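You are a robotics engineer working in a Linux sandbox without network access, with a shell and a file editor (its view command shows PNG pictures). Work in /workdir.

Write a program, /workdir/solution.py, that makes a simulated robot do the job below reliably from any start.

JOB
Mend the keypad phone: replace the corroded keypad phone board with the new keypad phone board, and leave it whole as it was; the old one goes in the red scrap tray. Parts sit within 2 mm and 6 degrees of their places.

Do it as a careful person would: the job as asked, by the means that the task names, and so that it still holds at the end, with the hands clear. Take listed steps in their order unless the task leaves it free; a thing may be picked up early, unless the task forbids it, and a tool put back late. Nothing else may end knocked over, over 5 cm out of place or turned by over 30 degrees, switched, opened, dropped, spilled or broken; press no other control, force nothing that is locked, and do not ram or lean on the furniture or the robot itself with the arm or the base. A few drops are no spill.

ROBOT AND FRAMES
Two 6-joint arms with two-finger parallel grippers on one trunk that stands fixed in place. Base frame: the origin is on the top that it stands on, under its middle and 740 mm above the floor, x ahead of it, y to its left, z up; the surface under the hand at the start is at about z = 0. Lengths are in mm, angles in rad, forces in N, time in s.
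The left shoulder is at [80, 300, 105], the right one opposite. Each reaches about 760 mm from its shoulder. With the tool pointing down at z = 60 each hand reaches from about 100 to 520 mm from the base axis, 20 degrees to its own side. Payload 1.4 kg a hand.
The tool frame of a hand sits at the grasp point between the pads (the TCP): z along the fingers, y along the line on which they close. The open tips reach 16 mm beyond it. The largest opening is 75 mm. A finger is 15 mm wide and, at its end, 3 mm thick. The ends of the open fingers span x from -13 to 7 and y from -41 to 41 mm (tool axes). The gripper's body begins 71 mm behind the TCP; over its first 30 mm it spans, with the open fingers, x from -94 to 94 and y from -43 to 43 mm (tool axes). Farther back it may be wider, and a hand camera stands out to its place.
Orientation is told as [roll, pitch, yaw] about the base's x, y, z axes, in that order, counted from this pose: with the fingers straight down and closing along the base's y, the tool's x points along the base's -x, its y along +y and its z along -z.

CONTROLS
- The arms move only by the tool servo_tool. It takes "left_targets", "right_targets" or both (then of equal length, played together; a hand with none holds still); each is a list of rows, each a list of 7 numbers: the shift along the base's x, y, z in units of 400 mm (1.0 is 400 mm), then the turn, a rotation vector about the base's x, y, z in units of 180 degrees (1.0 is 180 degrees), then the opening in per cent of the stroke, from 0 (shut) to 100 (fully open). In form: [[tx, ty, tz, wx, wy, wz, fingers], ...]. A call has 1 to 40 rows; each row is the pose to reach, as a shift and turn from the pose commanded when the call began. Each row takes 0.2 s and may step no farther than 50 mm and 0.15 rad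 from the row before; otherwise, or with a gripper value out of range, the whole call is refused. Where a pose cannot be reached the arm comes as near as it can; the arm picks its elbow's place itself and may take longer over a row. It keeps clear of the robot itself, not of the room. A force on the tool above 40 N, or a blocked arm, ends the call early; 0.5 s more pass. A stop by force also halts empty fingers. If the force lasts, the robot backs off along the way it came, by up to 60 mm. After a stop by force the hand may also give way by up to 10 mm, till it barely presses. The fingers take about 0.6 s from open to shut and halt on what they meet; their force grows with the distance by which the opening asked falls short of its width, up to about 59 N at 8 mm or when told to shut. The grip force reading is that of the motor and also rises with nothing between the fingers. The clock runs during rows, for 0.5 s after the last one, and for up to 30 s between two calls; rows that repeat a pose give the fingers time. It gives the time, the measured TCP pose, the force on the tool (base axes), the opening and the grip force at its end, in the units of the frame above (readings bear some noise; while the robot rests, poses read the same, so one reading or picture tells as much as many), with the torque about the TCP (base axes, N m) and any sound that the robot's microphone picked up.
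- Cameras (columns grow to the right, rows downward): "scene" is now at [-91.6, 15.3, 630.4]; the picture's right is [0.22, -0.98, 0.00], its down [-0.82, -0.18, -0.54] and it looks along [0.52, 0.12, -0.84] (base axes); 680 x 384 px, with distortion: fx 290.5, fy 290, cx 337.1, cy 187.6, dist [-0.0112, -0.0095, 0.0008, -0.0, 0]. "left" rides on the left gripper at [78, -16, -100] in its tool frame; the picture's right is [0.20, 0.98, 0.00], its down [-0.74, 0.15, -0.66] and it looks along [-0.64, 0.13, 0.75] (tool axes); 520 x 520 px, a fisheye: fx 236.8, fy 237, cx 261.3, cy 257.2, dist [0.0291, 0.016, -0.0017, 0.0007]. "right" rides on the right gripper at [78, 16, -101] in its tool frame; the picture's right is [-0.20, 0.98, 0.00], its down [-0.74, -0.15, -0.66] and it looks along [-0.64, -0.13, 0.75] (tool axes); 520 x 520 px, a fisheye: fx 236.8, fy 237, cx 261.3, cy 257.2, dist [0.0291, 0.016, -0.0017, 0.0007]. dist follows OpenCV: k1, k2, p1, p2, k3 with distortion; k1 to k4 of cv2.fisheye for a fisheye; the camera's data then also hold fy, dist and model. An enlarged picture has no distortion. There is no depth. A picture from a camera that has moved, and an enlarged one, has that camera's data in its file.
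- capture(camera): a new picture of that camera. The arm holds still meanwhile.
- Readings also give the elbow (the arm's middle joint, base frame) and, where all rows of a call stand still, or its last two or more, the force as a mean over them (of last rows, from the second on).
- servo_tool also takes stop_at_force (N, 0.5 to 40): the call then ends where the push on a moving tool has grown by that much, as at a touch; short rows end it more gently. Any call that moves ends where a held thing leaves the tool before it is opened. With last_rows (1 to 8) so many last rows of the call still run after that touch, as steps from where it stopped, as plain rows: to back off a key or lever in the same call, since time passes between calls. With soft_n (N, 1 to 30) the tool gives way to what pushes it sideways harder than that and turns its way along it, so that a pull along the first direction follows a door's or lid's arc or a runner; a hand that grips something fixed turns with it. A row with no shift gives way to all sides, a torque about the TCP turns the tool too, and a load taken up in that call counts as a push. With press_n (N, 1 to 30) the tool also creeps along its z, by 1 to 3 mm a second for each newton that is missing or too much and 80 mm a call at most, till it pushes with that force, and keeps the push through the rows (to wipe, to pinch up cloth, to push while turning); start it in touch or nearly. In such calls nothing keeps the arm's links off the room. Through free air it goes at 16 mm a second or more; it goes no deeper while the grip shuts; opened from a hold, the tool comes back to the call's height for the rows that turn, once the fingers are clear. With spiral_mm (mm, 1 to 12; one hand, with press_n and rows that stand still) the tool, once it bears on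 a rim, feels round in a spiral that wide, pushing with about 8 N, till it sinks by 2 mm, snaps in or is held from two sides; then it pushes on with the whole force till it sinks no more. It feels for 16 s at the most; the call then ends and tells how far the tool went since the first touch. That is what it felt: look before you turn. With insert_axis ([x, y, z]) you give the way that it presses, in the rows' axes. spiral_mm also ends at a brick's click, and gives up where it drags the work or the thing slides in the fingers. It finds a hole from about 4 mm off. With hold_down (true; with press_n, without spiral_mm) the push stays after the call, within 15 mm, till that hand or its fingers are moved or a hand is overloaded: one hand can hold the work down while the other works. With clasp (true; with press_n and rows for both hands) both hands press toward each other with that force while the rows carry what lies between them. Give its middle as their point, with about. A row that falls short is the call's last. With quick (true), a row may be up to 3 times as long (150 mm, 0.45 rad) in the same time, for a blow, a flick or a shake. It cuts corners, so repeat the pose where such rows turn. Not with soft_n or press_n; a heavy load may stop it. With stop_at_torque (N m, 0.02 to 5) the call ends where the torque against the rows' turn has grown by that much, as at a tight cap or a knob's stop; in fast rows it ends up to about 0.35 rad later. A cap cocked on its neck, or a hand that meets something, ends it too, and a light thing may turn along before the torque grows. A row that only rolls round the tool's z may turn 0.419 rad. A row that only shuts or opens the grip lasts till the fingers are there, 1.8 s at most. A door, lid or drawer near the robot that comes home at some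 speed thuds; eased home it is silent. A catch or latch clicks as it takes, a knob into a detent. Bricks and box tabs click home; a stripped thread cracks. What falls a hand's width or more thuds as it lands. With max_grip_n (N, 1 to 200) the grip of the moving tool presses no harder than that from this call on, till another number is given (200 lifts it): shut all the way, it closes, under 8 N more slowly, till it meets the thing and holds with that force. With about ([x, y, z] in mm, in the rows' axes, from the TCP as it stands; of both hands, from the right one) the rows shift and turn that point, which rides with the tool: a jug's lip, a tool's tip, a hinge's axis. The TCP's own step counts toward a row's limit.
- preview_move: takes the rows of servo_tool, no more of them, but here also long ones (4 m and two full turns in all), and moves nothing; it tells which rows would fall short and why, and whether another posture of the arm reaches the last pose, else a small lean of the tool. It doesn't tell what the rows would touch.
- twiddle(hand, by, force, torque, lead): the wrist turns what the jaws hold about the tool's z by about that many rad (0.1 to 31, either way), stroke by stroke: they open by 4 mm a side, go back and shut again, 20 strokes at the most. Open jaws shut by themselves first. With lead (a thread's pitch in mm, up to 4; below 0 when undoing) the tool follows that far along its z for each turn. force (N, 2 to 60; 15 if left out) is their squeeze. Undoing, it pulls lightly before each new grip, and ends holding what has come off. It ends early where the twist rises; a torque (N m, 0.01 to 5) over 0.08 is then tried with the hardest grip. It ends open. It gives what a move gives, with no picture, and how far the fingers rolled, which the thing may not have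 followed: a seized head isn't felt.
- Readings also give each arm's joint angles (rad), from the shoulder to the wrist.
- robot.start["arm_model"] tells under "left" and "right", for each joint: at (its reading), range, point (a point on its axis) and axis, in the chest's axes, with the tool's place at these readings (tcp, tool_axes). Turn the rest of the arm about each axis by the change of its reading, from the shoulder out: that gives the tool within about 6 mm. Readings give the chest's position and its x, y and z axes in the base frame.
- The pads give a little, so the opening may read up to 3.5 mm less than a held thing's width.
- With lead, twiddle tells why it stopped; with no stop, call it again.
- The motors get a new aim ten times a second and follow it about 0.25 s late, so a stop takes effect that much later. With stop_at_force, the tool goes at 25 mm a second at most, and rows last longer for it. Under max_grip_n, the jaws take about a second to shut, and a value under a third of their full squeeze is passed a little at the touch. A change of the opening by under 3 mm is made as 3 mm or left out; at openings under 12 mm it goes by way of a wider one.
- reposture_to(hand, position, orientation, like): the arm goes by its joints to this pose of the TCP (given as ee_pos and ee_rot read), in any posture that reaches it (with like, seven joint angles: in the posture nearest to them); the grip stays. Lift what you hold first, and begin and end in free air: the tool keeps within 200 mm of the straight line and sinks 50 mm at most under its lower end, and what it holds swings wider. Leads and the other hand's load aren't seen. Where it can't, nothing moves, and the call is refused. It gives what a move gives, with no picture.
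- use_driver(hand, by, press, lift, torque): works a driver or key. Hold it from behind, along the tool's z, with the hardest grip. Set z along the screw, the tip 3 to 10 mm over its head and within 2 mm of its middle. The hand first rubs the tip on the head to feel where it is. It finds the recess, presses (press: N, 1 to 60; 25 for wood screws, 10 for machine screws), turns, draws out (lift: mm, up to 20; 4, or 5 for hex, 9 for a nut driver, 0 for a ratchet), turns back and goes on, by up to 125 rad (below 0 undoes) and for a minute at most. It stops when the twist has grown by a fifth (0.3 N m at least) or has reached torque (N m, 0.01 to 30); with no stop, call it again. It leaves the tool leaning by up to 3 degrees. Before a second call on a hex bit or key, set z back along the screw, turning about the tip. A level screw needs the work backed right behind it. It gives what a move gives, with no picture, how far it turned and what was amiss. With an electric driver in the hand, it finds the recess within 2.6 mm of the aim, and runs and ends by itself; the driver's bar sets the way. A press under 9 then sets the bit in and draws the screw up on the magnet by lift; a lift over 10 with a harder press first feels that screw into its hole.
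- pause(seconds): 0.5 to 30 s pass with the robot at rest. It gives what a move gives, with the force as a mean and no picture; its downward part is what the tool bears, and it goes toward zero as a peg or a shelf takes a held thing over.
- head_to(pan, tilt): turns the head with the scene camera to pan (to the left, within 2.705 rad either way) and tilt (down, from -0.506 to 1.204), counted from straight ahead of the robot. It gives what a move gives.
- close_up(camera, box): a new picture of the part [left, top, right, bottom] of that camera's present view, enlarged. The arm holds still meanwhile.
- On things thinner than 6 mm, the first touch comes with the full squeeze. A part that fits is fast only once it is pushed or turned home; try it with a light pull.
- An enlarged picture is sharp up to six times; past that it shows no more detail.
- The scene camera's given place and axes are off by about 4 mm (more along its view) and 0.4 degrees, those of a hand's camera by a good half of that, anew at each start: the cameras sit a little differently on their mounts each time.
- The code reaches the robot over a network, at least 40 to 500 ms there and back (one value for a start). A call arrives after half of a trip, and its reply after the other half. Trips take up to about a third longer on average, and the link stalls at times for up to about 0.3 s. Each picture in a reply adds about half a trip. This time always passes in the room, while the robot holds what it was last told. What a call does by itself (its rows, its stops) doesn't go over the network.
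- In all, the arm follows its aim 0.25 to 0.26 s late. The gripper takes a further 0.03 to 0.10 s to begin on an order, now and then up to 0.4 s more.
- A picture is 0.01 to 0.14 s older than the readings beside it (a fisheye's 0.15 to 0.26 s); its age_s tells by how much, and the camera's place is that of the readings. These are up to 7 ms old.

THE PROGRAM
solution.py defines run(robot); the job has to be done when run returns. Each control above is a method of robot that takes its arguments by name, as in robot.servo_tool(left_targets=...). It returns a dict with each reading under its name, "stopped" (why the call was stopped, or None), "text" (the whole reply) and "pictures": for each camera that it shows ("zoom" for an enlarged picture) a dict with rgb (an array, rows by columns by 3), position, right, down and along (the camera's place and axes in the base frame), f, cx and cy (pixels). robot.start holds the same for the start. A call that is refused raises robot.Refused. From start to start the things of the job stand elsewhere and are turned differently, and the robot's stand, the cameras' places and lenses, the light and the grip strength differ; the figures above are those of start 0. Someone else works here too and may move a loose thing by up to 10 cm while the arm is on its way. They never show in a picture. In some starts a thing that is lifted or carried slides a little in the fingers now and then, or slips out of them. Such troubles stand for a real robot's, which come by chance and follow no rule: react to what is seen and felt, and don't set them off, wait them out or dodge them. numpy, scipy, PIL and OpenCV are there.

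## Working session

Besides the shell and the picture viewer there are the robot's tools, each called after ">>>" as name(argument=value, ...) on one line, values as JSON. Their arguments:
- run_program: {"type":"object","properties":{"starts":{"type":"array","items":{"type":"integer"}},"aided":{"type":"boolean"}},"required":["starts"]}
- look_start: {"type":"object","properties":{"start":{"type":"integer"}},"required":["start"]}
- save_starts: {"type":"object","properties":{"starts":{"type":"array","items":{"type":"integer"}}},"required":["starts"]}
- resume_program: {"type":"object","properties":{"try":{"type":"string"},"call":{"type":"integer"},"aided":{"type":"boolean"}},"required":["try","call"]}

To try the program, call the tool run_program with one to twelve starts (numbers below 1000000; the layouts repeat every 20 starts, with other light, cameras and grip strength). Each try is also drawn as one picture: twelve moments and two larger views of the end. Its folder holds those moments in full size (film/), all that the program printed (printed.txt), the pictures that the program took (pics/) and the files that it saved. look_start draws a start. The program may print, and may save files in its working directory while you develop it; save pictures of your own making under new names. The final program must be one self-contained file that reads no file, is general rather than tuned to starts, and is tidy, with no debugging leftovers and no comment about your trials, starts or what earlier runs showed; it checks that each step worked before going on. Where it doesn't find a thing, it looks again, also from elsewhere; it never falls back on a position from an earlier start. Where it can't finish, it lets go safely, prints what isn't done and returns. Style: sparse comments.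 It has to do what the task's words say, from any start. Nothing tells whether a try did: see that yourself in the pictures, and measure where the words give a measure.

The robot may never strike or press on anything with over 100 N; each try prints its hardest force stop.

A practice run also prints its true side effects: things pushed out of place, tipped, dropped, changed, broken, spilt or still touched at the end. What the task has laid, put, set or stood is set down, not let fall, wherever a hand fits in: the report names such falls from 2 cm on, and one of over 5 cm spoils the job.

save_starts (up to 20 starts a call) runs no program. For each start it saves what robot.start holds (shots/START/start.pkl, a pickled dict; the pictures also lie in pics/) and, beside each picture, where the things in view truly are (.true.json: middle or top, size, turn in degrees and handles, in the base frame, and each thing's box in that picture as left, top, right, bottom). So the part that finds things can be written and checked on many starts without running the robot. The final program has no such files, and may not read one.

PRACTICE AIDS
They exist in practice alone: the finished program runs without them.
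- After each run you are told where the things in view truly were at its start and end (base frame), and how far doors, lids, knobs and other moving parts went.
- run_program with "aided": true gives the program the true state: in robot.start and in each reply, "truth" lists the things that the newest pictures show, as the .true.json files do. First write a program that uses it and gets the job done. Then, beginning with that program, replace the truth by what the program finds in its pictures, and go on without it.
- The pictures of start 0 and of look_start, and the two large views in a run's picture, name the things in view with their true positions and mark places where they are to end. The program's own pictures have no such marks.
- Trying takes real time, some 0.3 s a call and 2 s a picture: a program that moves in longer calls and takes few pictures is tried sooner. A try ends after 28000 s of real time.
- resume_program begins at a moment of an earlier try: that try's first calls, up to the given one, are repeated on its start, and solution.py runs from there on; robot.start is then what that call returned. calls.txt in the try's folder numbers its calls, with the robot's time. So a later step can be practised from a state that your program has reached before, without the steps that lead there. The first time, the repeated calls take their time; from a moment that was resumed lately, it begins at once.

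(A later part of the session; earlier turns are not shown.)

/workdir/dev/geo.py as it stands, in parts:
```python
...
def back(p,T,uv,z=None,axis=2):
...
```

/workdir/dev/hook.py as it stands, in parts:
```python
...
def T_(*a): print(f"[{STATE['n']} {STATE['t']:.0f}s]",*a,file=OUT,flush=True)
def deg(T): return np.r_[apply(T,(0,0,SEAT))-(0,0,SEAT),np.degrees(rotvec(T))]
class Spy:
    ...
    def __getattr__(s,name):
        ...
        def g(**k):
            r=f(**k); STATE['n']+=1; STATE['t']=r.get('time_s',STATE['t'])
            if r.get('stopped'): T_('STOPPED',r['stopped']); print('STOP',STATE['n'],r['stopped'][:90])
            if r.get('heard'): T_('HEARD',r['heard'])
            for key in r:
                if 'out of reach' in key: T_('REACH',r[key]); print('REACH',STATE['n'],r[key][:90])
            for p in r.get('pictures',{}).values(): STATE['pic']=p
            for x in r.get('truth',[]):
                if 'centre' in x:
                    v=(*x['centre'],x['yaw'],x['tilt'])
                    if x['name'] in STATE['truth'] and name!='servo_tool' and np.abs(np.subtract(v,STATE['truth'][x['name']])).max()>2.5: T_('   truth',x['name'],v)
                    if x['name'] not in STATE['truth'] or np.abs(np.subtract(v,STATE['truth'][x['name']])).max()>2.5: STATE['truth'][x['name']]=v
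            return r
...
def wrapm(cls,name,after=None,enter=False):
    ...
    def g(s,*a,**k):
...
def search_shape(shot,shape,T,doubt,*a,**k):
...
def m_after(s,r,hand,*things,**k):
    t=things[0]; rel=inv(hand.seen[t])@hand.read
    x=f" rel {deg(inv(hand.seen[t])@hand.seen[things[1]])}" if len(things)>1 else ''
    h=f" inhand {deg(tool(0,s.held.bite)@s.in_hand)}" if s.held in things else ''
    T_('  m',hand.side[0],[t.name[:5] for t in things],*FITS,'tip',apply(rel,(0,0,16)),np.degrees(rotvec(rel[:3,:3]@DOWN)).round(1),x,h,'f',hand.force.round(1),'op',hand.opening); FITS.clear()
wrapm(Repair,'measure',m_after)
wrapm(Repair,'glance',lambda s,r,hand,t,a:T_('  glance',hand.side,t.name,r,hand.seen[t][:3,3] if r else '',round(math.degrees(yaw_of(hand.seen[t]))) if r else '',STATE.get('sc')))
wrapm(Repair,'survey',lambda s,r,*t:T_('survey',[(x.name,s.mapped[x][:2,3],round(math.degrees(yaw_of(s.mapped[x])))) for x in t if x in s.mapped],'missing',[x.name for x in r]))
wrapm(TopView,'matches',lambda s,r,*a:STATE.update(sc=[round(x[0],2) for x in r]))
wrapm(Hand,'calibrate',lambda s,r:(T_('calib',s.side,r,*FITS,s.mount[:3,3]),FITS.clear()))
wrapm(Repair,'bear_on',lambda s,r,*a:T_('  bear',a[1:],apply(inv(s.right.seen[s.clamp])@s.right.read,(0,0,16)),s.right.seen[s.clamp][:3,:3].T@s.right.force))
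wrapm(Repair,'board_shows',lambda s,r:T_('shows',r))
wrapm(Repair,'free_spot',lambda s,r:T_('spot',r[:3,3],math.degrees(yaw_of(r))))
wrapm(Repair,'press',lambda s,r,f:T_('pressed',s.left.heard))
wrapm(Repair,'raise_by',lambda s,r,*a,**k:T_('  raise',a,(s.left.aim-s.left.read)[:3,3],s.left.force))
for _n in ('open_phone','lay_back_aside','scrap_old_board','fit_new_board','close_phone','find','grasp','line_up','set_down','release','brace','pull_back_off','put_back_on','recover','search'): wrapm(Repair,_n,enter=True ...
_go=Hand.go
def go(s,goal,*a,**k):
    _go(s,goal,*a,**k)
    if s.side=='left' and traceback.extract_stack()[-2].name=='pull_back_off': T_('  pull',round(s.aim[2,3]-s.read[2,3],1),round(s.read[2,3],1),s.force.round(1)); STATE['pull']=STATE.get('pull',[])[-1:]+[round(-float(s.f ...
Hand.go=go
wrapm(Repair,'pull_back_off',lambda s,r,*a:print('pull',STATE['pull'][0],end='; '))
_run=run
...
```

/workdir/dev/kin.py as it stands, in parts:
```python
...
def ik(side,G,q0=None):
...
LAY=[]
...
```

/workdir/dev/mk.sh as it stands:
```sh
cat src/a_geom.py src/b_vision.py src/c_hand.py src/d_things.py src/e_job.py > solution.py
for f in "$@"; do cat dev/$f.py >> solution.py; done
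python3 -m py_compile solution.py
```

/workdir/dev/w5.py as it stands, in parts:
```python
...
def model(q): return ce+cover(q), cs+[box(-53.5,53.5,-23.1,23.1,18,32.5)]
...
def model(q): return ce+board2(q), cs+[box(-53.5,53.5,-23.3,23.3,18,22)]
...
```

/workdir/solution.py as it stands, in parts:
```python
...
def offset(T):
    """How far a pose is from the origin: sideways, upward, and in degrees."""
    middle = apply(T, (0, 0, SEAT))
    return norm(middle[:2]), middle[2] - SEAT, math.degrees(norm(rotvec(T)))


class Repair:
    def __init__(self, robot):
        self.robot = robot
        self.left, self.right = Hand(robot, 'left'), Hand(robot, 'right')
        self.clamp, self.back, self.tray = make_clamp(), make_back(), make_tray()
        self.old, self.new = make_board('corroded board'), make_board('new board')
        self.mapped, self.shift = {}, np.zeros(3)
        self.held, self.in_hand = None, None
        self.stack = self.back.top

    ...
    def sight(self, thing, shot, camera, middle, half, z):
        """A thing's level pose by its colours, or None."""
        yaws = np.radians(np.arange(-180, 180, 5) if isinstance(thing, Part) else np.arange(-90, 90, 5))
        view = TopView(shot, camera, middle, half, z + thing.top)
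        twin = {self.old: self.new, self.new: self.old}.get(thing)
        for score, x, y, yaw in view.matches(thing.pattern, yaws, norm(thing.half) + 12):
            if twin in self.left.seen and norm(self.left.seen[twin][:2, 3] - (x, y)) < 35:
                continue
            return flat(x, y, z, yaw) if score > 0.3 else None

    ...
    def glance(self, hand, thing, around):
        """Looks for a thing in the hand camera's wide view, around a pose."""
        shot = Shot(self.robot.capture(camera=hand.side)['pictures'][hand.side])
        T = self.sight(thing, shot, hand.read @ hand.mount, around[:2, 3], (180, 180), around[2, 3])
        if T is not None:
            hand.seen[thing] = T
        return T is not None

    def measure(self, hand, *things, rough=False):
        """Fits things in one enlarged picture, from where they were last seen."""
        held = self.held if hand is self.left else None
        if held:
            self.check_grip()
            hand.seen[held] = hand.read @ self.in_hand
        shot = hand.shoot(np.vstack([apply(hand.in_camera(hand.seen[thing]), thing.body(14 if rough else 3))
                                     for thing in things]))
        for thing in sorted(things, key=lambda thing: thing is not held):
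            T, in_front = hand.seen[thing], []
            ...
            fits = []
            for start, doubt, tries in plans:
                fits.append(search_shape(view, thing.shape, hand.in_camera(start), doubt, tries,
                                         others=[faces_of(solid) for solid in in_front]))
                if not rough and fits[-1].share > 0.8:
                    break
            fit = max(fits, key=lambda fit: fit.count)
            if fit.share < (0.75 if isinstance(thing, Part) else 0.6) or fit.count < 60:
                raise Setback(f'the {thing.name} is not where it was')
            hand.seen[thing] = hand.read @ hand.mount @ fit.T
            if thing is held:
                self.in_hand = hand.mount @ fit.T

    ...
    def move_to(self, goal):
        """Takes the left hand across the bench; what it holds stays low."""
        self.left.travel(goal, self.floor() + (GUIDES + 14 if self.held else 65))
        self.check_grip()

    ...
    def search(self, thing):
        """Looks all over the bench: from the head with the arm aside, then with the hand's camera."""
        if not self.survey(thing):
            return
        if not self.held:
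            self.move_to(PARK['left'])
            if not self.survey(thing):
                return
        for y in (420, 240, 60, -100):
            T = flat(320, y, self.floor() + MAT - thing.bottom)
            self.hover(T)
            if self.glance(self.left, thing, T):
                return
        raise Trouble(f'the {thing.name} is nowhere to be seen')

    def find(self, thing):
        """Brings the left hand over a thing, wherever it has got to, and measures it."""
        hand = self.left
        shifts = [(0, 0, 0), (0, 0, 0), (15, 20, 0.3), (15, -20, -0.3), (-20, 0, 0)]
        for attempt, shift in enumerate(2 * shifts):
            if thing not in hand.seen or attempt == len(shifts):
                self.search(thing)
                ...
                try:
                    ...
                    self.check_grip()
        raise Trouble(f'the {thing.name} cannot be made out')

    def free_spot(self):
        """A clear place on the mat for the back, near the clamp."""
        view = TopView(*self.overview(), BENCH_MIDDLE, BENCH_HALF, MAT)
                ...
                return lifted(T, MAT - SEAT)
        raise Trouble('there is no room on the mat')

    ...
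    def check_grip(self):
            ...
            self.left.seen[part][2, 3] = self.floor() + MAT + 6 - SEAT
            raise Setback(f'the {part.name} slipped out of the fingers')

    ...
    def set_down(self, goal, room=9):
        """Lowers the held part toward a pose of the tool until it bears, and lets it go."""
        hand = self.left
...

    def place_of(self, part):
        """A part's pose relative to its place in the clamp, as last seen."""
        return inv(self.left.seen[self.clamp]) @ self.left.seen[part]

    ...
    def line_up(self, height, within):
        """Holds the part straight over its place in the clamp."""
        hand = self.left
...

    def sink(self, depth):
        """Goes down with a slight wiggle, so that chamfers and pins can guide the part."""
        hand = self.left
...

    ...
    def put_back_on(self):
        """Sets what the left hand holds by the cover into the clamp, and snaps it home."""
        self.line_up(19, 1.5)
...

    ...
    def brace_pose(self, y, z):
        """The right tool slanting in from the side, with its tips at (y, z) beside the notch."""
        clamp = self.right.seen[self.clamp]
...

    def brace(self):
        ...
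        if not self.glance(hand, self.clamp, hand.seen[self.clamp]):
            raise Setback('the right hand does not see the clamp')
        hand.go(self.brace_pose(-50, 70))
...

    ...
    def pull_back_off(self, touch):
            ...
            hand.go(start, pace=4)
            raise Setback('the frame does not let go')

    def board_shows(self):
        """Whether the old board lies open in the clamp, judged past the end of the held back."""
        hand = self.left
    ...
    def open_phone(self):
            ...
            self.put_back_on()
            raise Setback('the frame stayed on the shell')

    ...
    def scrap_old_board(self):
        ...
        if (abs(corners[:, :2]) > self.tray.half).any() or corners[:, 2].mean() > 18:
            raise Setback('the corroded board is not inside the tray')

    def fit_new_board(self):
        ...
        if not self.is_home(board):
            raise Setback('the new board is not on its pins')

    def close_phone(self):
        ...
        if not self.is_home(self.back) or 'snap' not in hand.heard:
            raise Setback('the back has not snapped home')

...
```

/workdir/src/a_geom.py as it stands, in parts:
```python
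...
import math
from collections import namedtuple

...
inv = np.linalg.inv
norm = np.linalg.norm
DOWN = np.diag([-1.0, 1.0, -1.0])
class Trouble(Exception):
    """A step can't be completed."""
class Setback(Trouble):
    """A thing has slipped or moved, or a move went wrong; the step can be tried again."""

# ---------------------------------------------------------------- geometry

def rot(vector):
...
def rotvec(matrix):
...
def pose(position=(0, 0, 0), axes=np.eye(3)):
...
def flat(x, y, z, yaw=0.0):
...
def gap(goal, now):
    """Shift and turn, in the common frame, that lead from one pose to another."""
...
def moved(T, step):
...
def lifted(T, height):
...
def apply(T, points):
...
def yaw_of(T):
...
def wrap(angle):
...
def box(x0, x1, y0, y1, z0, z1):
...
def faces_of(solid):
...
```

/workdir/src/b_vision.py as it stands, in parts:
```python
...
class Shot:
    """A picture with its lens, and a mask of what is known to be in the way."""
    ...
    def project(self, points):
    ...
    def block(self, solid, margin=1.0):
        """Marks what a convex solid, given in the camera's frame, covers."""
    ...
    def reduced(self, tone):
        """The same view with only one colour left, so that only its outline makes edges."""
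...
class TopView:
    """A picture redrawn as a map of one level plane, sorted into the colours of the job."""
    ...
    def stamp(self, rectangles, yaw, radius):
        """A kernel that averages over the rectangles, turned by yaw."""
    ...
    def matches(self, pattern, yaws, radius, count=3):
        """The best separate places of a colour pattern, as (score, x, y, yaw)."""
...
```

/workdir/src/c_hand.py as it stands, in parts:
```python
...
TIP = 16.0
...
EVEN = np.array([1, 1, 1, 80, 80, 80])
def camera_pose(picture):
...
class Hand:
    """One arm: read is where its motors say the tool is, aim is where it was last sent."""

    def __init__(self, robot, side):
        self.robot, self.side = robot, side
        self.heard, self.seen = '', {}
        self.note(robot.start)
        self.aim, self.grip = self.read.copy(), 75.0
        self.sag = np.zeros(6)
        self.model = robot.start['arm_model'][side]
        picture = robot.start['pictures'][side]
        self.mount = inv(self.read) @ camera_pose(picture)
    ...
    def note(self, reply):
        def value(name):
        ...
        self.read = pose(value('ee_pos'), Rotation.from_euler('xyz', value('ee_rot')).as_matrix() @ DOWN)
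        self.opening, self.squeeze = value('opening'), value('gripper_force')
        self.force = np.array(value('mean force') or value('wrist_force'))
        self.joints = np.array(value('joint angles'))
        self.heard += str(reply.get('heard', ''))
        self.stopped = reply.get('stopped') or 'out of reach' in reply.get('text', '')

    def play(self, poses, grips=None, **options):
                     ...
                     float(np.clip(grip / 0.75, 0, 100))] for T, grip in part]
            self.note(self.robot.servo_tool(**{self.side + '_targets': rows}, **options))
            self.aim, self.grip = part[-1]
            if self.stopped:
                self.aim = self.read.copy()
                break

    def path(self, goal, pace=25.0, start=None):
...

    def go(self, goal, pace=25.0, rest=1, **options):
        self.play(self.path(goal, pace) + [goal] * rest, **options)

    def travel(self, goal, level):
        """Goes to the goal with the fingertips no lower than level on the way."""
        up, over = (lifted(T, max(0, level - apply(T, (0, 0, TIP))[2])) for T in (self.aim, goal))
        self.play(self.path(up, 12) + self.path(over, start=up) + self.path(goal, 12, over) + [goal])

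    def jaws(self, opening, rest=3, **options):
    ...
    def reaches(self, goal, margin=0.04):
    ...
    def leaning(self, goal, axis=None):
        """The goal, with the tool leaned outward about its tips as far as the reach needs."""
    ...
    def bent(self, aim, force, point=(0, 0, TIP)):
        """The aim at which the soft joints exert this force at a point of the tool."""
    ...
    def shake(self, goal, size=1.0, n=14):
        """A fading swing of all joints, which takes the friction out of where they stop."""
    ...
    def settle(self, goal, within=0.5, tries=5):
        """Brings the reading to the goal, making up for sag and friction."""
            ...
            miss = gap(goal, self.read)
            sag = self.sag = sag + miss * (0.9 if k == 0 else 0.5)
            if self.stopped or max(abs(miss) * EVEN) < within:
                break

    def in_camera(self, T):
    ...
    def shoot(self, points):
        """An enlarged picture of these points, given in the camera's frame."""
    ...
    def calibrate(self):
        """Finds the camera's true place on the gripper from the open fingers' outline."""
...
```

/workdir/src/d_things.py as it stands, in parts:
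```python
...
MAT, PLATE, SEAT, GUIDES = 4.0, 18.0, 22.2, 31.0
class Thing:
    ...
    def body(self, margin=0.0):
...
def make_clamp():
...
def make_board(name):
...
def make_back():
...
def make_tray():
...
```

```bash
cd /workdir && cat > dev/t20.py <<'E'
exec(open('dev/kin.py').read())
def bp(C,X,y,z,sw,tilt=45):
    tips=apply(C,(X,y,z))
    return pose(tips,C[:3,:3]@rot((0,0,sw))@rot((math.radians(tilt),0,0))@DOWN)@pose((0,0,-TIP))
def tool(x,z,lean=0): return pose((x,0,z),rot((0,-lean,0))@DOWN)@pose((0,0,-TIP))
for s,t in enumerate(LAY):
    c=t['phone clamp']; C=flat(*c['centre'][:2],0,math.radians(c['yaw']+90))
    d=wrap(math.atan2(C[1,3]+300,C[0,3]-60)-math.pi/2-yaw_of(C)); sw=min(.3*d,d+1.0)
    o=[]
    for xyz in ((-20,-40,75),(-4,-42,45),(-4,-23.5,18.5)):
        q,e,m=ik('right',bp(C,*xyz,sw)); o.append(f'{q[3]:.2f}/{m:.2f}')
    l=[f"{1.536-ik('left',C@tool(18,z,math.radians(a)))[0][4]:.2f}" for a in (0,10) for z in (24,50,70)]
    print(s,c['centre'][:2],c['yaw']+90,round(math.degrees(sw)),o,l)
E
python3 dev/t20.py 2>&1 | tail -20; grep -h "wedge\|pull\|fro" runs/019*/printed.txt runs/020*/printed.txt runs/021*/printed.txt runs/018*/printed.txt| cut -c1-200 | head -30
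```

```text
0 [302.0, 92.0] -19.0 -4 ['2.25/0.73', '2.30/0.75', '2.28/0.75'] ['0.46', '0.36', '0.29', '0.67', '0.57', '0.49']
1 [315.0, 36.0] 23.0 -18 ['1.92/0.83', '1.91/0.83', '1.96/0.85'] ['0.43', '0.33', '0.26', '0.52', '0.43', '0.35']
2 [387.0, 91.0] -25.0 -4 ['2.05/0.74', '2.08/0.77', '2.05/0.75'] ['0.28', '0.18', '0.10', '0.56', '0.47', '0.39']
3 [409.0, 55.0] 20.0 -19 ['1.50/0.83', '1.48/0.83', '1.53/0.85'] ['0.23', '0.12', '0.03', '0.42', '0.32', '0.24']
4 [331.0, 88.0] 35.0 -21 ['1.53/0.76', '1.50/0.80', '1.57/0.82'] ['0.48', '0.38', '0.30', '0.55', '0.45', '0.37']
5 [365.0, 175.0] 11.0 -13 ['1.50/1.01', '1.48/0.99', '1.48/1.01'] ['0.45', '0.35', '0.28', '0.64', '0.55', '0.47']
6 [393.0, 69.0] -19.0 -7 ['2.05/0.86', '2.07/0.89', '2.05/0.86'] ['0.22', '0.12', '0.02', '0.52', '0.42', '0.35']
7 [367.0, 154.0] -42.0 2 ['1.94/0.43', '2.01/0.46', '1.97/0.46'] ['0.42', '0.32', '0.24', '0.65', '0.55', '0.47']
8 [323.0, 82.0] -18.0 -5 ['2.22/0.78', '2.26/0.79', '2.24/0.80'] ['0.42', '0.32', '0.24', '0.64', '0.54', '0.47']
9 [336.0, 150.0] 20.0 -15 ['1.57/0.93', '1.55/0.92', '1.57/0.94'] ['0.49', '0.39', '0.32', '0.64', '0.54', '0.46']
10 [352.0, 86.0] 11.0 -14 ['1.84/0.94', '1.83/0.93', '1.85/0.95'] ['0.40', '0.31', '0.23', '0.58', '0.48', '0.40']
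11 [346.0, 30.0] 7.0 -14 ['2.03/0.92', '2.03/0.91', '2.06/0.93'] ['0.33', '0.23', '0.15', '0.51', '0.41', '0.34']
12 [402.0, 68.0] -38.0 -1 ['2.12/0.61', '2.18/0.64', '2.14/0.63'] ['0.18', '0.06', '0.00', '0.50', '0.41', '0.33']
13 [320.0, 111.0] -19.0 -4 ['2.15/0.73', '2.19/0.76', '2.17/0.74'] ['0.45', '0.36', '0.28', '0.67', '0.57', '0.49']
14 [395.0, 73.0] -10.0 -10 ['1.95/0.98', '1.96/1.01', '1.95/0.98'] ['0.24', '0.13', '0.04', '0.52', '0.42', '0.34']
15 [363.0, 74.0] 53.0 -35 ['1.16/0.48', '1.12/0.54', '1.26/0.70'] ['0.45', '0.35', '0.28', '0.45', '0.36', '0.28']
16 [322.0, 44.0] -39.0 1 ['2.40/0.53', '2.47/0.57', '2.46/0.57'] ['0.35', '0.25', '0.17', '0.61', '0.51', '0.44']
17 [300.0, 185.0] -5.0 -6 ['1.86/0.81', '1.89/0.84', '1.86/0.82'] ['0.53', '0.43', '0.35', '0.71', '0.60', '0.52']
18 [313.0, 98.0] -37.0 1 ['2.26/0.48', '2.33/0.52', '2.31/0.52'] ['0.44', '0.35', '0.27', '0.67', '0.57', '0.50']
19 [330.0, 59.0] -34.0 -1 ['2.33/0.59', '2.40/0.63', '2.38/0.62'] ['0.36', '0.26', '0.19', '0.62', '0.52', '0.44']
wedge [ -4.32 -32.42  21.83] [ -4.5  -34.07  19.27] [ -6.87 -25.59  19.27] [ -6.88 -25.66  19.3 ] [ 2.32 -7.07  9.43] 
(18, -0.7, [0.0, 0.02, 0.02], ' cl17 fro22  mi39 bat44')
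wedge [ -3.49 -31.85  20.88] [ -3.72 -33.35  19.2 ] [ -1.54 -24.57  22.89] [ -0.76 -24.76  19.33] [ 0.44 -0.16  5.3 ] 
(39, -17.9, [-0.03, -0.08, -0.01], ' cl18 fro22  mi54 bat60')
{'phone clamp': [305.0, 93.0, 18.0], 'new keypad p': [332.0, 281.0, 15.0], 'blue front s': [305.0, 93.0, 22.0], 'black middle': [303.0, 393.0, 8.0], 'blue battery': [303.0, 393.0, 13.0], 'corroded key
wedge [ -3.81 -31.86  20.04] [ -4.08 -32.23  19.17] [ -5.61 -25.62  19.29] [ -5.65 -25.62  19.3 ] [-0.09 -4.67 10.21] 
(36, -13.1, [0.23, -0.05, -0.01], ' cl17 fro26  mi30 bat36')
([('heard', 'snap')], ' cl18 fro22  mi26 bat31')
wedge [ -3.98 -32.89  20.47] [ -3.65 -33.96  19.28] [ -5.53 -25.65  19.36] [ -5.53 -25.63  19.31] [ 3.25 -6.03  8.68] 
(15, -8.6, [-0.01, -0.04, 0.03], ' cl17 fro22  mi40 bat45')
{'phone clamp': [362.0, 75.0, 18.0], 'new keypad p': [334.0, 215.0, 15.0], 'blue front s': [362.0, 75.0, 22.0], 'black middle': [316.0, 322.0, 8.0], 'blue battery': [316.0, 322.0, 13.0], 'corroded key
{'stopped': None, 'text': 'left hand would fall short: row 1 (row 1: joint 4 at its end (1 is at the shoulder); short by 51.0 mm and 0.07 rad; no clear posture reaches the last pose from here; it does
{'stopped': None, 'text': 'left hand would fall short: row 1 (row 1: joint 4 at its end (1 is at the shoulder); short by 11.0 mm and 0.017 rad; no clear posture reaches the last pose from here; it doe
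{'stopped': None, 'text': "left hand would fall short: row 1 (row 1: the arm can't take that pose from this posture; short by 21.0 mm and 0.017 rad; no clear posture reaches the last pose from here; i
wedge [ -3.2  -31.89  21.54] [ -3.75 -32.98  19.88] [ -6.95 -25.1   19.82] [ -6.92 -25.13  19.74] [-2.24 -4.96  8.38] 
wedge [ -3.67 -32.39  20.75] [ -5.29 -32.46  19.23] [ -6.54 -25.64  19.35] [ -6.57 -25.64  19.31] [ 3.25 -5.01  9.6 ] 
wedge [ -4.29 -32.38  21.21] [ -3.87 -33.68  19.73] [ -6.09 -25.45  19.82] [ -6.08 -25.39  19.7 ] [ 1.65 -7.1  10.35] 
wedge [ -3.96 -32.28  20.41] [ -3.82 -33.58  18.96] [ -1.74 -23.43  19.04] [ -1.65 -23.49  18.92] [ 0.02 -1.23  6.72] 
```

```bash
cd /workdir && python3 - <<'E'
import re
p='src/c_hand.py'; s=open(p).read()
s=s.replace('''    def __init__(self, robot, side):
        self.robot, self.side = robot, side
        self.heard, self.seen = '', {}
        self.note(robot.start)
''','''    def __init__(self, robot, side, sounds):
        self.robot, self.side, self.sounds = robot, side, sounds
        self.seen = {}
        self.note(robot.start)
''')
s=s.replace('''        self.opening, self.squeeze = value('opening'), value('gripper_force')
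        self.force = np.array(value('mean force') or value('wrist_force'))
        self.joints = np.array(value('joint angles'))
        self.heard += str(reply.get('heard', ''))
        self.stopped = reply.get('stopped') or 'out of reach' in reply.get('text', '')
''','''        self.opening, self.joints = value('opening'), np.array(value('joint angles'))
        self.sounds += [sound for sound in ('pop', 'snap') if sound in str(reply.get('heard'))]
''')
s=s.replace('''            self.note(self.robot.servo_tool(**{self.side + '_targets': rows}, **options))
            self.aim, self.grip = part[-1]
            if self.stopped:
                self.aim = self.read.copy()
                break
''','''            reply = self.robot.servo_tool(**{self.side + '_targets': rows}, **options)
            self.note(reply)
            self.aim, self.grip = part[-1]
            if reply.get('stopped') or 'out of reach' in reply['text']:
                self.aim = self.read.copy()
                raise Stop(f'a move of the {self.side} arm was cut short')
''')
s=s.replace('''    def go(self, goal, pace=25.0, rest=1, **options):
        self.play(self.path(goal, pace) + [goal] * rest, **options)

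    def travel(self, goal, level):
        """Goes to the goal with the fingertips no lower than level on the way."""
        up, over = (lifted(T, max(0, level - apply(T, (0, 0, TIP))[2])) for T in (self.aim, goal))
        self.play(self.path(up, 12) + self.path(over, start=up) + self.path(goal, 12, over) + [goal])
''','''    def go(self, goal, pace=25.0):
        self.play(self.path(goal, pace) + [goal])

    def travel(self, goal, level):
        """Goes to the goal with the fingertips no lower than level on the way."""
        up, over = (lifted(T, max(0, level - apply(T, (0, 0, TIP))[2])) for T in (self.aim, goal))
        self.play(self.path(up, 12) + self.path(over, start=up) + self.path(goal, 12, over) + [goal])
        for _ in range(3):
            if max(abs(gap(goal, self.read)) * EVEN) < 15:
                return
            self.play([goal] * 4)
        self.go(self.aim)
        raise Setback(f'the {self.side} hand has not arrived')
'''.replace("        self.go(self.aim)\n",""))
s=s.replace('''            sag = self.sag = sag + miss * (0.9 if k == 0 else 0.5)
            if self.stopped or max(abs(miss) * EVEN) < within:
                break
''','''            sag = self.sag = ((sag + miss * (0.9 if k == 0 else 0.5)) * EVEN).clip(-12, 12) / EVEN
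            if max(abs(miss) * EVEN) < within:
                break
''')
open(p,'w').write(s)
p='src/a_geom.py'; s=open(p).read()
s=s.replace('''# ---------------------------------------------------------------- geometry
''','''class Stop(Setback):
    """An arm has met a force or a limit."""


# ---------------------------------------------------------------- geometry
''')
open(p,'w').write(s)
E
cat > src/e_job.py <<'E'


# ---------------------------------------------------------------- the job

BENCH_MIDDLE, BENCH_HALF = (330, 100), (220, 460)
PARK = {'left': pose((340, 400, 110), DOWN), 'right': pose((300, -400, 150), DOWN)}
EMPTY_HEIGHT, CARRY_HEIGHT = 68.0, 49.0
BESIDE_NOTCH = 18.0


def levelled(T):
    return flat(*T[:3, 3], yaw_of(T))


def offset(T):
    """How far a pose is from the origin: sideways, upward, and in degrees."""
    middle = apply(T, (0, 0, SEAT))
    return norm(middle[:2]), middle[2] - SEAT, math.degrees(norm(rotvec(T)))


class Repair:
    def __init__(self, robot):
        self.robot, self.sounds = robot, []
        self.left, self.right = (Hand(robot, side, self.sounds) for side in ('left', 'right'))
        self.clamp, self.back, self.tray = make_clamp(), make_back(), make_tray()
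        self.old, self.new = make_board('corroded board'), make_board('new board')
        self.mapped, self.shift = {}, np.zeros(3)
        self.held, self.in_hand = None, None
        self.floor, self.lean = 0.0, 0.0
        self.stack = self.back.top

    def tool(self, x, z):
        """The left tool over a part's axis, with its fingertips at height z."""
        return pose((x, 0, z), rot((0, -self.lean, 0)) @ DOWN) @ pose((0, 0, -TIP))

    # ---- finding things

    def overview(self):
        picture = self.robot.capture(camera='scene')['pictures']['scene']
        low, high = np.subtract(BENCH_MIDDLE, BENCH_HALF), np.add(BENCH_MIDDLE, BENCH_HALF)
        shot, camera = Shot(picture), camera_pose(picture)
        uv = shot.project(apply(inv(camera), box(low[0], high[0], low[1], high[1], 0, 30)))
        window = np.r_[uv.min(0).clip(0, None), np.minimum(uv.max(0), shot.size - 1)]
        picture = self.robot.close_up(camera='scene', box=window.tolist())['pictures']['zoom']
        return Shot(picture), camera_pose(picture)

    def sight(self, thing, shot, camera, middle, half, z):
        """A thing's level pose by its colours, or None."""
        yaws = np.radians(np.arange(-180, 180, 5) if thing in (self.old, self.new) else np.arange(-90, 90, 5))
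        view = TopView(shot, camera, middle, half, z + thing.top)
        twin = self.left.seen.get({self.old: self.new, self.new: self.old}.get(thing))
        for score, x, y, yaw in view.matches(thing.pattern, yaws, norm(thing.half) + 12):
            if score > 0.45 and (twin is None or norm(twin[:2, 3] - (x, y)) > 40):
                return flat(x, y, z, yaw)

    def survey(self, *things):
        """Looks for things with the head's camera; tells whether all were found."""
        shot, camera = self.overview()
        found = 0
        for thing in things:
            z = MAT + 5 - thing.bottom if isinstance(thing, Part) else 0.0
            T = self.sight(thing, shot, camera, BENCH_MIDDLE, BENCH_HALF, z)
            if T is not None:
                self.mapped[thing], self.left.seen[thing] = T, pose(self.shift) @ T
                found += 1
        return found == len(things)

    def glance(self, hand, thing, around):
        """Looks for a thing in the hand camera's wide view, around a pose."""
        shot = Shot(self.robot.capture(camera=hand.side)['pictures'][hand.side])
        if self.held and hand is self.left:
            shot.block(apply(inv(hand.mount) @ self.in_hand, self.held.body(4)))
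        T = self.sight(thing, shot, hand.read @ hand.mount, around[:2, 3], (180, 180), around[2, 3])
        if T is not None:
            hand.seen[thing] = T
        return T is not None

    def measure(self, hand, *things, rough=False):
        """Fits things in one enlarged picture, from where they were last seen."""
        held = self.held if hand is self.left else None
        if held:
            self.check_grip()
            hand.seen[held] = hand.read @ self.in_hand
        shot = hand.shoot(np.vstack([apply(hand.in_camera(hand.seen[thing]), thing.body(14 if rough else 3))
                                     for thing in things]))
        for thing in sorted(things, key=lambda thing: thing is not held):
            T, in_front = hand.seen[thing], []
            if thing is self.clamp:
                in_front.append(box(-53.8, 53.8, -23.3, 23.3, PLATE, self.stack))
            if held and thing is not held:
                in_front.append(apply(inv(T) @ hand.seen[held], held.body(1.5)))
            view = shot.reduced(thing.outline) if thing.outline else shot
            plans = [(T, (1.2, 2, 0.02, 0.015), 25), (T, (4, 8, 0.08, 0.06), 150)]
            if rough and thing is not held:
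                plans = plans[1:] + [(T @ flat(0, 0, 0, math.pi), *plans[1][1:])] * isinstance(thing, Part)
            fits = []
            for start, doubt, tries in plans:
                fits.append(search_shape(view, thing.shape, hand.in_camera(start), doubt, tries,
                                         others=[faces_of(solid) for solid in in_front]))
                if not rough and fits[-1].share > 0.85:
                    break
            fit = max(fits, key=lambda fit: fit.count)
            if fit.share < (0.6 if thing.outline else 0.78) or fit.count < 60:
                raise Setback(f'the {thing.name} is not where it was')
            hand.seen[thing] = hand.read @ hand.mount @ fit.T
            if thing is held:
                self.in_hand = hand.mount @ fit.T

    def move_to(self, goal):
        """Takes the left hand across the bench; what it holds stays low."""
        sag = self.left.sag[2]
        self.left.travel(lifted(goal, sag), self.floor + sag + (CARRY_HEIGHT if self.held else EMPTY_HEIGHT))
        self.check_grip()

    def hover(self, T, shift=(0, 0, 0)):
        height = self.floor + (CARRY_HEIGHT if self.held else EMPTY_HEIGHT)
        yaw = float(np.clip(wrap(yaw_of(T)), -1.0, 1.0))
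        over = flat(*T[:2, 3], height, yaw) @ flat(*shift[:2], 0, shift[2])
        self.move_to(self.left.leaning(over @ self.tool(0, 0)))

    def search(self, thing):
        """Looks all over the bench: from the head, then with the arm aside, then with the hand's camera."""
        if self.survey(thing):
            return
        self.hover(PARK['left'])
        if self.survey(thing):
            return
        for y in (420, 240, 60, -100):
            T = flat(320, y, self.floor + MAT - thing.bottom)
            self.hover(T)
            if self.glance(self.left, thing, T):
                return
        raise Trouble(f'the {thing.name} is nowhere to be seen')

    def find(self, thing):
        """Brings the left hand over a thing, wherever it has got to, and measures it."""
        hand = self.left
        shifts = [(0, 0, 0), (0, 0, 0), (15, 20, 0.3), (15, -20, -0.3), (-20, 0, 0)]
        lost = thing not in hand.seen
        for attempt, shift in enumerate(2 * shifts):
            if lost or attempt == len(shifts):
                self.search(thing)
            before = hand.seen[thing]
            self.hover(before, np.add(shift, (0, 70 if self.held else 0, 0)))
            lost = not self.glance(hand, thing, before)
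            if not lost and norm(hand.seen[thing][:2, 3] - before[:2, 3]) < 35:
                try:
                    return self.measure(hand, thing, rough=True)
                except Setback:
                    self.check_grip()
        raise Trouble(f'the {thing.name} cannot be made out')

    def find_clamp(self):
        """Also takes the table's height from the clamp, and the lean that reaches all of it."""
        self.find(self.clamp)
        clamp = self.left.seen[self.clamp]
        self.floor = clamp[2, 3]
        shift = clamp[:3, 3] - self.mapped.get(self.clamp, pose())[:3, 3]
        if norm(shift) < 30:
            self.shift = shift
        if not self.held:
            for self.lean in np.radians([0, 4, 8, 12, 16]):
                if self.left.reaches(clamp @ self.tool(BESIDE_NOTCH, 80)):
                    break

    def free_spot(self):
        """A clear place on the mat for the back, near the clamp."""
        view = TopView(*self.overview(), BENCH_MIDDLE, BENCH_HALF, MAT)
        free = cv2.medianBlur((view.tones['mat'] > 0.5).astype(np.uint8), 5)
        for thing, T in self.left.seen.items():
            if thing in (self.clamp, self.tray, self.new):
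                corners = (apply(T, thing.body())[:, :2] - self.shift[:2] - view.corner) / view.CELL
                cv2.fillConvexPoly(free, cv2.convexHull(corners.astype(np.int32)), 0)
        room = cv2.distanceTransform(np.pad(free, 1), cv2.DIST_L2, 5)[1:-1, 1:-1] * view.CELL
        clamp, options = self.left.seen[self.clamp], []
        for yaw in (-0.6, -0.3, 0.0, 0.3, 0.6):
            cover = view.stamp([(-54, 54, -24, 24), (-15, 35, -40, 40)], yaw, 70) > 0
            clearance = cv2.erode(room, cover.astype(np.uint8))
            for j, i in np.argwhere(clearance[::4, ::4] > 10) * 4:
                place = view.corner + view.CELL * np.array([i, j]) + self.shift[:2]
                cost = norm(place - clamp[:2, 3]) - 10 * min(clearance[j, i], 32) + 30 * abs(yaw)
                options.append((cost, *place, yaw))
        for _, x, y, yaw in sorted(options):
            T = pose((x, y, self.floor), clamp[:3, :3] @ rot((0, 0, yaw - yaw_of(clamp))))
            if (norm(T[:2, 3] - self.left.model['point'][0][:2]) > 200
                    and self.left.reaches(T @ self.tool(BESIDE_NOTCH, EMPTY_HEIGHT), 0.1)):
                return lifted(T, MAT - SEAT)
        raise Trouble('there is no room on the mat')

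    # ---- handling parts

    def check_grip(self):
        if self.held and abs(self.left.opening - self.held.width + 0.5) > 4:
            part, self.held = self.held, None
            self.left.seen[part] = levelled(self.left.read @ self.in_hand)
            self.left.seen[part][2, 3] = self.floor + MAT + 6 - SEAT
            raise Setback(f'the {part.name} slipped out of the fingers')

    def grasp(self, part, x=0.0, *nearby):
        hand = self.left
        hand.grip = part.width + 9
        for z, within in ((part.top + 14, 1.5), (part.top + 4, 0.8), *[(part.bite, 0.5)] * 3):
            hand.settle(hand.seen[part] @ self.tool(x, z), within)
            self.measure(hand, part, *nearby)
            miss = gap(hand.seen[part] @ self.tool(x, part.bite), hand.read)
            if abs(miss[2]) < 0.6 and max(abs(miss) * EVEN) < 1.5:
                break
        hand.jaws(0, rest=8, max_grip_n=part.force)
        self.held, self.in_hand = part, inv(hand.read) @ hand.seen[part]
        self.check_grip()

    def raise_by(self, height, pace=3):
        self.left.go(lifted(self.left.aim, height), pace)
        self.check_grip()

    def fetch(self, part):
        """Makes sure that the left hand holds the part, and knows how."""
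        if self.held is not part:
            self.find(part)
            self.grasp(part)
            self.raise_by(16)
        self.measure(self.left, part)

    def release(self, room=9):
        part, self.held = self.held, None
        self.left.seen[part] = self.left.read @ self.in_hand
        self.left.jaws(part.width + room, rest=5)
        self.raise_by(28, pace=5)

    def set_down(self, goal, room=9):
        """Lowers the held part toward a pose of the tool until it bears, and lets it go."""
        hand = self.left
        hand.settle(lifted(goal, 14), 2.0)
        lag = hand.read[2, 3] - hand.aim[2, 3]
        for _ in range(10):
            self.raise_by(-4, pace=2)
            if hand.read[2, 3] - hand.aim[2, 3] > lag + 5:
                break
        self.release(room)

    def place_of(self, part):
        """A part's pose relative to its place in the clamp, as last seen."""
        return inv(self.left.seen[self.clamp]) @ self.left.seen[part]

    def is_home(self, part):
        aside, above, degrees = offset(self.place_of(part))
        return aside < 1.0 and abs(above) < 0.9 and degrees < 1.2

    def line_up(self, height, within):
        """Holds the part straight over its place in the clamp."""
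        hand = self.left
        for _ in range(5):
            hand.settle(hand.seen[self.clamp] @ flat(0, 0, height) @ inv(self.in_hand), within)
            self.measure(hand, self.clamp, self.held)
            aside, above, degrees = offset(flat(0, 0, -height) @ self.place_of(self.held))
            if max(aside, abs(above) / 2, degrees) < within:
                return

    def carry_to_clamp(self):
        hand = self.left
        self.find_clamp()
        self.move_to(hand.seen[self.clamp] @ flat(0, 0, CARRY_HEIGHT - SEAT) @ inv(self.in_hand))
        self.measure(hand, self.clamp, self.held)

    def sink(self, depth):
        """Goes down with a slight wiggle, so that chamfers and pins can guide the part."""
        hand = self.left
        hand.play([moved(hand.aim, np.r_[0.6 * (-1) ** k, 0.6 * (-1) ** (k // 2), -k, 0, 0, 0])
                   for k in range(1, round(depth) + 1)])
        self.check_grip()

    def press(self, force):
        hand, touch = self.left, self.left.aim
        with suppress(Stop):
            hand.play([hand.bent(touch, (0, 0, -f)) for f in np.linspace(4, force, 8)])
            hand.play(hand.path(touch, 10) + hand.shake(touch, 0.7, 8))

    def put_back_on(self):
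        """Sets what the left hand holds by the cover into the clamp, and snaps it home."""
        self.line_up(19, 1.5)
        self.line_up(12.5, 0.6)
        self.sounds.clear()
        self.sink(14)
        self.press(28)
        self.stack = self.back.top
        self.release()

    # ---- opening the phone

    def brace_pose(self, y, z, x=-4):
        """The right tool slanting in from the side, with its tips at (y, z) beside the notch."""
        clamp = self.right.seen[self.clamp]
        tips = apply(clamp, (x, y, z))
        away = tips - self.right.model['point'][0]
        askew = wrap(math.atan2(away[1], away[0]) - math.pi / 2 - yaw_of(clamp))
        swivel = min(0.3 * askew, askew + 1.0)
        axes = clamp[:3, :3] @ rot((0, 0, swivel)) @ rot((math.pi / 4, 0, 0)) @ DOWN
        return pose(tips, axes) @ pose((0, 0, -TIP))

    def brace(self):
        """Sets the right fingertips on the clamp's plate, at the notch in the front shell."""
        hand = self.right
        hand.seen[self.clamp] = levelled(self.left.seen[self.clamp])
        hand.seen[self.clamp][2, 3] = 0
        hand.grip = 75
        hand.travel(self.brace_pose(-40, 90, -20), 90)
        if not self.glance(hand, self.clamp, hand.seen[self.clamp]):
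            raise Setback('the right hand does not see the clamp')
        self.measure(hand, self.clamp, rough=True)
        hand.grip = 0
        for y, z, within in ((-42, 45, 2.0), (-35, 26, 1.0), (-31, 21, 0.8)):
            hand.settle(self.brace_pose(y, z), within)
            self.measure(hand, self.clamp)
        touch = moved(hand.aim, gap(self.brace_pose(-25, 18.8), hand.read))
        hand.play(hand.path(touch, 2) + hand.shake(touch, 0.5, 8))
        return touch

    def bear_on(self, touch, inward, down):
        axes = self.right.seen[self.clamp][:3, :3]
        self.right.go(self.right.bent(touch, axes @ (0, inward, -down)), pace=3)

    def unbrace(self):
        hand = self.right
        if norm(hand.aim[:3, 3] - PARK['right'][:3, 3]) > 1:
            if self.clamp in hand.seen and norm(hand.aim[:3, 3] - hand.seen[self.clamp][:3, 3]) < 70:
                hand.go(self.brace_pose(-42, 32), pace=4)
            hand.travel(PARK['right'], 80)

    def pull(self):
        """Pulls on the frame, harder and harder, until it comes up."""
        hand, start, level = self.left, self.left.aim, self.left.read[2, 3]
        for height in range(9, 58, 3):
            hand.go(lifted(start, height))
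            self.check_grip()
            if hand.read[2, 3] > level + 8:
                return
        hand.go(start, pace=4)
        raise Setback('the frame does not let go')

    def pull_back_off(self):
        """Pulls frame, battery and cover off together while the right hand holds the shell."""
        hand = self.left
        self.move_to(PARK['left'])
        touch = self.brace()
        self.bear_on(touch, 7, 10)
        self.hover(hand.seen[self.clamp])
        self.measure(hand, self.clamp, self.back)
        self.grasp(self.back, BESIDE_NOTCH, self.clamp)
        try:
            self.pull()
        except Setback:
            if self.held:
                self.release()
            raise
        self.unbrace()

    def board_shows(self):
        """Whether the old board lies open in the clamp, judged past the end of the held back."""
        hand = self.left
        self.stack = self.old.top
        self.measure(hand, self.clamp, self.back)
        hand.go(hand.seen[self.clamp] @ flat(0, 0, 20) @ inv(self.in_hand), pace=5)
        hand.go(hand.seen[self.clamp] @ flat(0, 45, 20) @ inv(self.in_hand), pace=8)
        self.measure(hand, self.clamp, self.back)
        T = hand.in_camera(hand.seen[self.clamp])
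        shot = hand.shoot(apply(T, self.clamp.body()))
        tones = TopView(shot, inv(T), (0, 0), (80, 50), self.old.top).tones
        return (tones['green'] + tones['gold'])[16:26, 18:36].mean() > 0.3

    def open_phone(self):
        hand = self.left
        if not self.held:
            self.find_clamp()
            hand.seen.setdefault(self.back, hand.seen[self.clamp])
            self.measure(hand, self.clamp, self.back)
            self.pull_back_off()
        if not self.board_shows():
            self.put_back_on()
            raise Setback('the frame stayed on the shell')

    def lay_back_aside(self):
        self.fetch(self.back)
        spot = self.free_spot()
        self.move_to(lifted(spot @ inv(self.in_hand), 30))
        self.measure(self.left, self.back)
        self.set_down(spot @ inv(self.in_hand))
        self.measure(self.left, self.back)

    # ---- the boards

    def scrap_old_board(self):
        hand, board = self.left, self.old
        hand.seen.setdefault(board, hand.seen[self.clamp])
        self.fetch(board)
        self.find(self.tray)
        for height in (22, 0):
            tray = hand.seen[self.tray]
            goal = hand.leaning(tray @ flat(0, 0, 10 - SEAT + 24) @ inv(self.in_hand), tray[:3, 0])
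            if height:
                hand.settle(goal, 2.0)
                self.measure(hand, self.tray, board)
        lean = math.acos(min(1, (goal @ self.in_hand)[:3, 2] @ tray[:3, 2]))
        self.set_down(lifted(goal, -24 + 21.5 * math.sin(lean)), room=7)
        hand.seen[board] = hand.seen[self.tray] @ flat(0, 0, 8 - SEAT)
        self.measure(hand, self.tray, board)
        corners = apply(inv(hand.seen[self.tray]) @ hand.seen[board], board.body())
        if (abs(corners[:, :2]) > self.tray.half).any() or corners[:, 2].mean() > 18:
            raise Setback('the corroded board is not inside the tray')

    def fit_new_board(self):
        hand, board = self.left, self.new
        self.fetch(board)
        self.carry_to_clamp()
        self.line_up(14, 1.2)
        self.line_up(5, 0.4)
        self.sink(9)
        self.measure(hand, self.clamp, board)
        self.release()
        self.measure(hand, self.clamp, board)
        if not self.is_home(board):
            raise Setback('the new board is not on its pins')

    def close_phone(self):
        self.fetch(self.back)
        self.carry_to_clamp()
        self.put_back_on()
        self.measure(self.left, self.clamp, self.back)
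        if not self.is_home(self.back) or 'snap' not in self.sounds:
            raise Setback('the back has not snapped home')

    # ---- the whole

    def recover(self):
        """Gets both hands clear after a setback; the left keeps what it holds."""
        hand = self.left
        if not self.held:
            hand.jaws(max(hand.opening, 56))
        height = self.floor + (CARRY_HEIGHT if self.held else EMPTY_HEIGHT)
        hand.go(lifted(hand.aim, max(0, height - apply(hand.aim, (0, 0, TIP))[2])), pace=6)
        self.unbrace()

    def attempt(self, step, tries):
        for left in reversed(range(tries)):
            try:
                return step()
            except Setback as setback:
                if not left:
                    raise
                print(f'{setback}; trying again')
                with suppress(Setback):
                    self.recover()

    def run(self):
        self.left.calibrate()
        self.right.calibrate()
        self.survey(self.clamp, self.new, self.tray)
        for step in (self.open_phone, self.lay_back_aside, self.scrap_old_board, self.fit_new_board, self.close_phone):
            self.attempt(step, 3)
        self.move_to(PARK['left'])


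def run(robot):
    Repair(robot).run()
E
sed -i 's/^from collections import namedtuple/from collections import namedtuple\nfrom contextlib import suppress/' src/a_geom.py
python3 - <<'E'
p='dev/hook.py'; s=open(p).read()
s=s.replace("            if r.get('heard')","""            for sd in ('left','right'):
                if sd+'_wrist_force' in r: STATE[sd]=np.array(r[sd+'_wrist_force'])
            if r.get('heard')""")
s=s.replace("inhand {deg(tool(0,s.held.bite)@s.in_hand)}","inhand {deg(s.tool(0,s.held.bite)@s.in_hand)}")
s=s.replace("hand.force.round(1)","STATE.get(hand.side)").replace("s.right.force","STATE['right']").replace("s.left.force","STATE['left']").replace("s.force","STATE['left']")
s=s.replace(",'missing',[x.name for x in r]",",r").replace("s.left.heard","s.sounds,STATE['left']")
s=s.replace("name=='pull_back_off'","name=='pull'").replace("wrapm(Repair,'pull_back_off',lambda","wrapm(Repair,'pull',lambda")
s=s.replace("'find','grasp'","'find','fetch','carry_to_clamp','unbrace','grasp'")
s+='''
_travel=Hand.travel
def travel(s,goal,level):
    n=STATE['n']; _travel(s,goal,level); g=gap(s.aim,s.read); T_('  travel',s.side[0],s.read[:3,3].round(),'miss',g[:3].round(1),np.degrees(g[3:]).round(1),'calls',STATE['n']-n)
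Hand.travel=travel
wrapm(Repair,'find_clamp',lambda s,r:T_('  lean',round(math.degrees(s.lean)),'floor',round(s.floor,1)))
'''
open(p,'w').write(s)
E
sh dev/mk.sh hook
```

```text
(no output)
```

>>> run_program(starts=[15,12], aided=true)

```text
start 15: the program ran to its end; ended at 328 s after 152 calls; force stops 0; side effects: none; picture: runs/024_start15/film.png
truly, at the start (base frame, mm): phone clamp middle [363.0, 74.0, 18.0], turned -37.0 degrees; new keypad phone board middle [334.0, 214.0, 15.0], turned -91.0 degrees; blue front shell middle [363.0, 74.0, 22.0], turned -37.0 degrees; black middle frame middle [363.0, 74.0, 26.0], turned -37.0 degrees; blue battery cover middle [363.0, 74.0, 31.0], turned -37.0 degrees; red scrap tray inside top [326.0, -226.0, 8.0], turned -91.0 degrees; red scrap tray middle [326.0, -226.0, 14.0], turned -91.0 degrees; water damage lesson board middle [351.0, 44.0, 7.0], turned -91.0 degrees; leaflet middle [635.0, 50.0, 133.0], turned -90.0 degrees
truly, at the end (base frame, mm): phone clamp middle [361.0, 76.0, 18.0], turned -38.0 degrees; small display module middle [377.0, 96.0, 22.0], turned -38.0 degrees; rubber key sheet middle [345.0, 56.0, 22.0], turned -38.0 degrees; new keypad phone board middle [360.0, 76.0, 25.0], turned -38.0 degrees; blue front shell middle [360.0, 76.0, 23.0], turned -38.0 degrees; black middle frame middle [277.0, -64.0, 8.0], turned -88.0 degrees; blue battery cover middle [277.0, -64.0, 13.0], turned -88.0 degrees; corroded keypad phone board middle [326.0, -228.0, 10.0], turned -91.0 degrees; red scrap tray inside top [326.0, -226.0, 8.0], turned -91.0 degrees; water damage lesson board middle [351.0, 44.0, 7.0], turned -91.0 degrees; red scrap tray middle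 [326.0, -226.0, 14.0], turned -91.0 degrees; leaflet middle [635.0, 50.0, 133.0], turned -90.0 degrees
pull 14.4; REACH 94 row 1 (row 1: the arm can't take that pose from this posture; short by 12.0 mm and 0.0 rad
a move of the left arm was cut short; trying again
REACH 96 row 3 (row 3: the arm can't take that pose from this posture; short by 6.0 mm and 0.0 rad)
REACH 97 row 2 (row 2: the arm can't take that pose from this posture; short by 9.0 mm and 0.0 rad)
a move of the left arm was cut short; trying again
REACH 99 row 3 (row 3: the arm can't take that pose from this posture; short by 5.0 mm and 0.0 rad)
CRASH ~~~^^
  File "solution.py", line 1014, in run
    self.attempt(step, 3)
    ~~~~~~~~~~~~^^^^^^^^^
  File "solution.py", line 1001, in attempt
    return step()
  File "solution.py", line 1052, in g
    try: r=f(s,*a,**k)
           ~^^^^^^^^^^
  File "solution.py", line 977, in fit_new_board
    raise Setback('the new board is not on its pins')
<run_path>.Setback: the new board is not on its pins

start 12: the program ran to its end; ended at 454 s after 194 calls; force stops 0; side effects: none; picture: runs/024_start12/film.png
truly, at the start (base frame, mm): phone clamp middle [402.0, 68.0, 18.0], turned -128.0 degrees; new keypad phone board middle [328.0, 307.0, 15.0], turned -91.0 degrees; blue front shell middle [402.0, 68.0, 22.0], turned -128.0 degrees; black middle frame middle [402.0, 68.0, 26.0], turned -128.0 degrees; blue battery cover middle [402.0, 68.0, 31.0], turned -128.0 degrees; red scrap tray inside top [323.0, -133.0, 8.0], turned -91.0 degrees; water damage lesson board middle [346.0, 137.0, 7.0], turned -91.0 degrees; red scrap tray middle [323.0, -133.0, 14.0], turned -91.0 degrees; leaflet middle [635.0, 144.0, 133.0], turned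 -91.0 degrees
truly, at the end (base frame, mm): phone clamp middle [402.0, 69.0, 18.0], turned -128.0 degrees; small display module middle [423.0, 53.0, 21.0], turned -128.0 degrees; rubber key sheet middle [383.0, 84.0, 21.0], turned -128.0 degrees; new keypad phone board middle [402.0, 71.0, 27.0], turned -128.0 degrees; blue front shell middle [402.0, 69.0, 22.0], turned -128.0 degrees; black middle frame middle [282.0, -14.0, 8.0], turned -90.0 degrees; blue battery cover middle [282.0, -14.0, 13.0], turned -90.0 degrees; corroded keypad phone board middle [323.0, -130.0, 10.0], turned -91.0 degrees; red scrap tray inside top [323.0, -132.0, 8.0], turned -91.0 degrees; water damage lesson board middle [346.0, 137.0, 7.0], turned -91.0 degrees; red scrap tray middle [323.0, -132.0, 14.0], turned -91.0 degrees; leaflet middle [635.0, 144.0, 133.0], turned -91.0 degrees
pull 15.7; REACH 120 row 3 (row 3: joint 4 at its end (1 is at the shoulder); short by 10.0 mm and 0.0 rad)
a move of the left arm was cut short; trying again
REACH 122 row 2 (row 2: joint 4 at its end (1 is at the shoulder); short by 6.0 mm and 0.0 rad)
REACH 123 row 2 (row 2: joint 4 at its end (1 is at the shoulder); short by 8.0 mm and 0.0 rad)
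a move of the left arm was cut short; trying again
REACH 125 row 2 (row 2: joint 4 at its end (1 is at the shoulder); short by 7.0 mm and 0.0 rad)
CRASH ~~~^^
  File "solution.py", line 1014, in run
    self.attempt(step, 3)
    ~~~~~~~~~~~~^^^^^^^^^
  File "solution.py", line 1001, in attempt
    return step()
  File "solution.py", line 1052, in g
    try: r=f(s,*a,**k)
           ~^^^^^^^^^^
  File "solution.py", line 977, in fit_new_board
    raise Setback('the new board is not on its pins')
<run_path>.Setback: the new board is not on its pins
```

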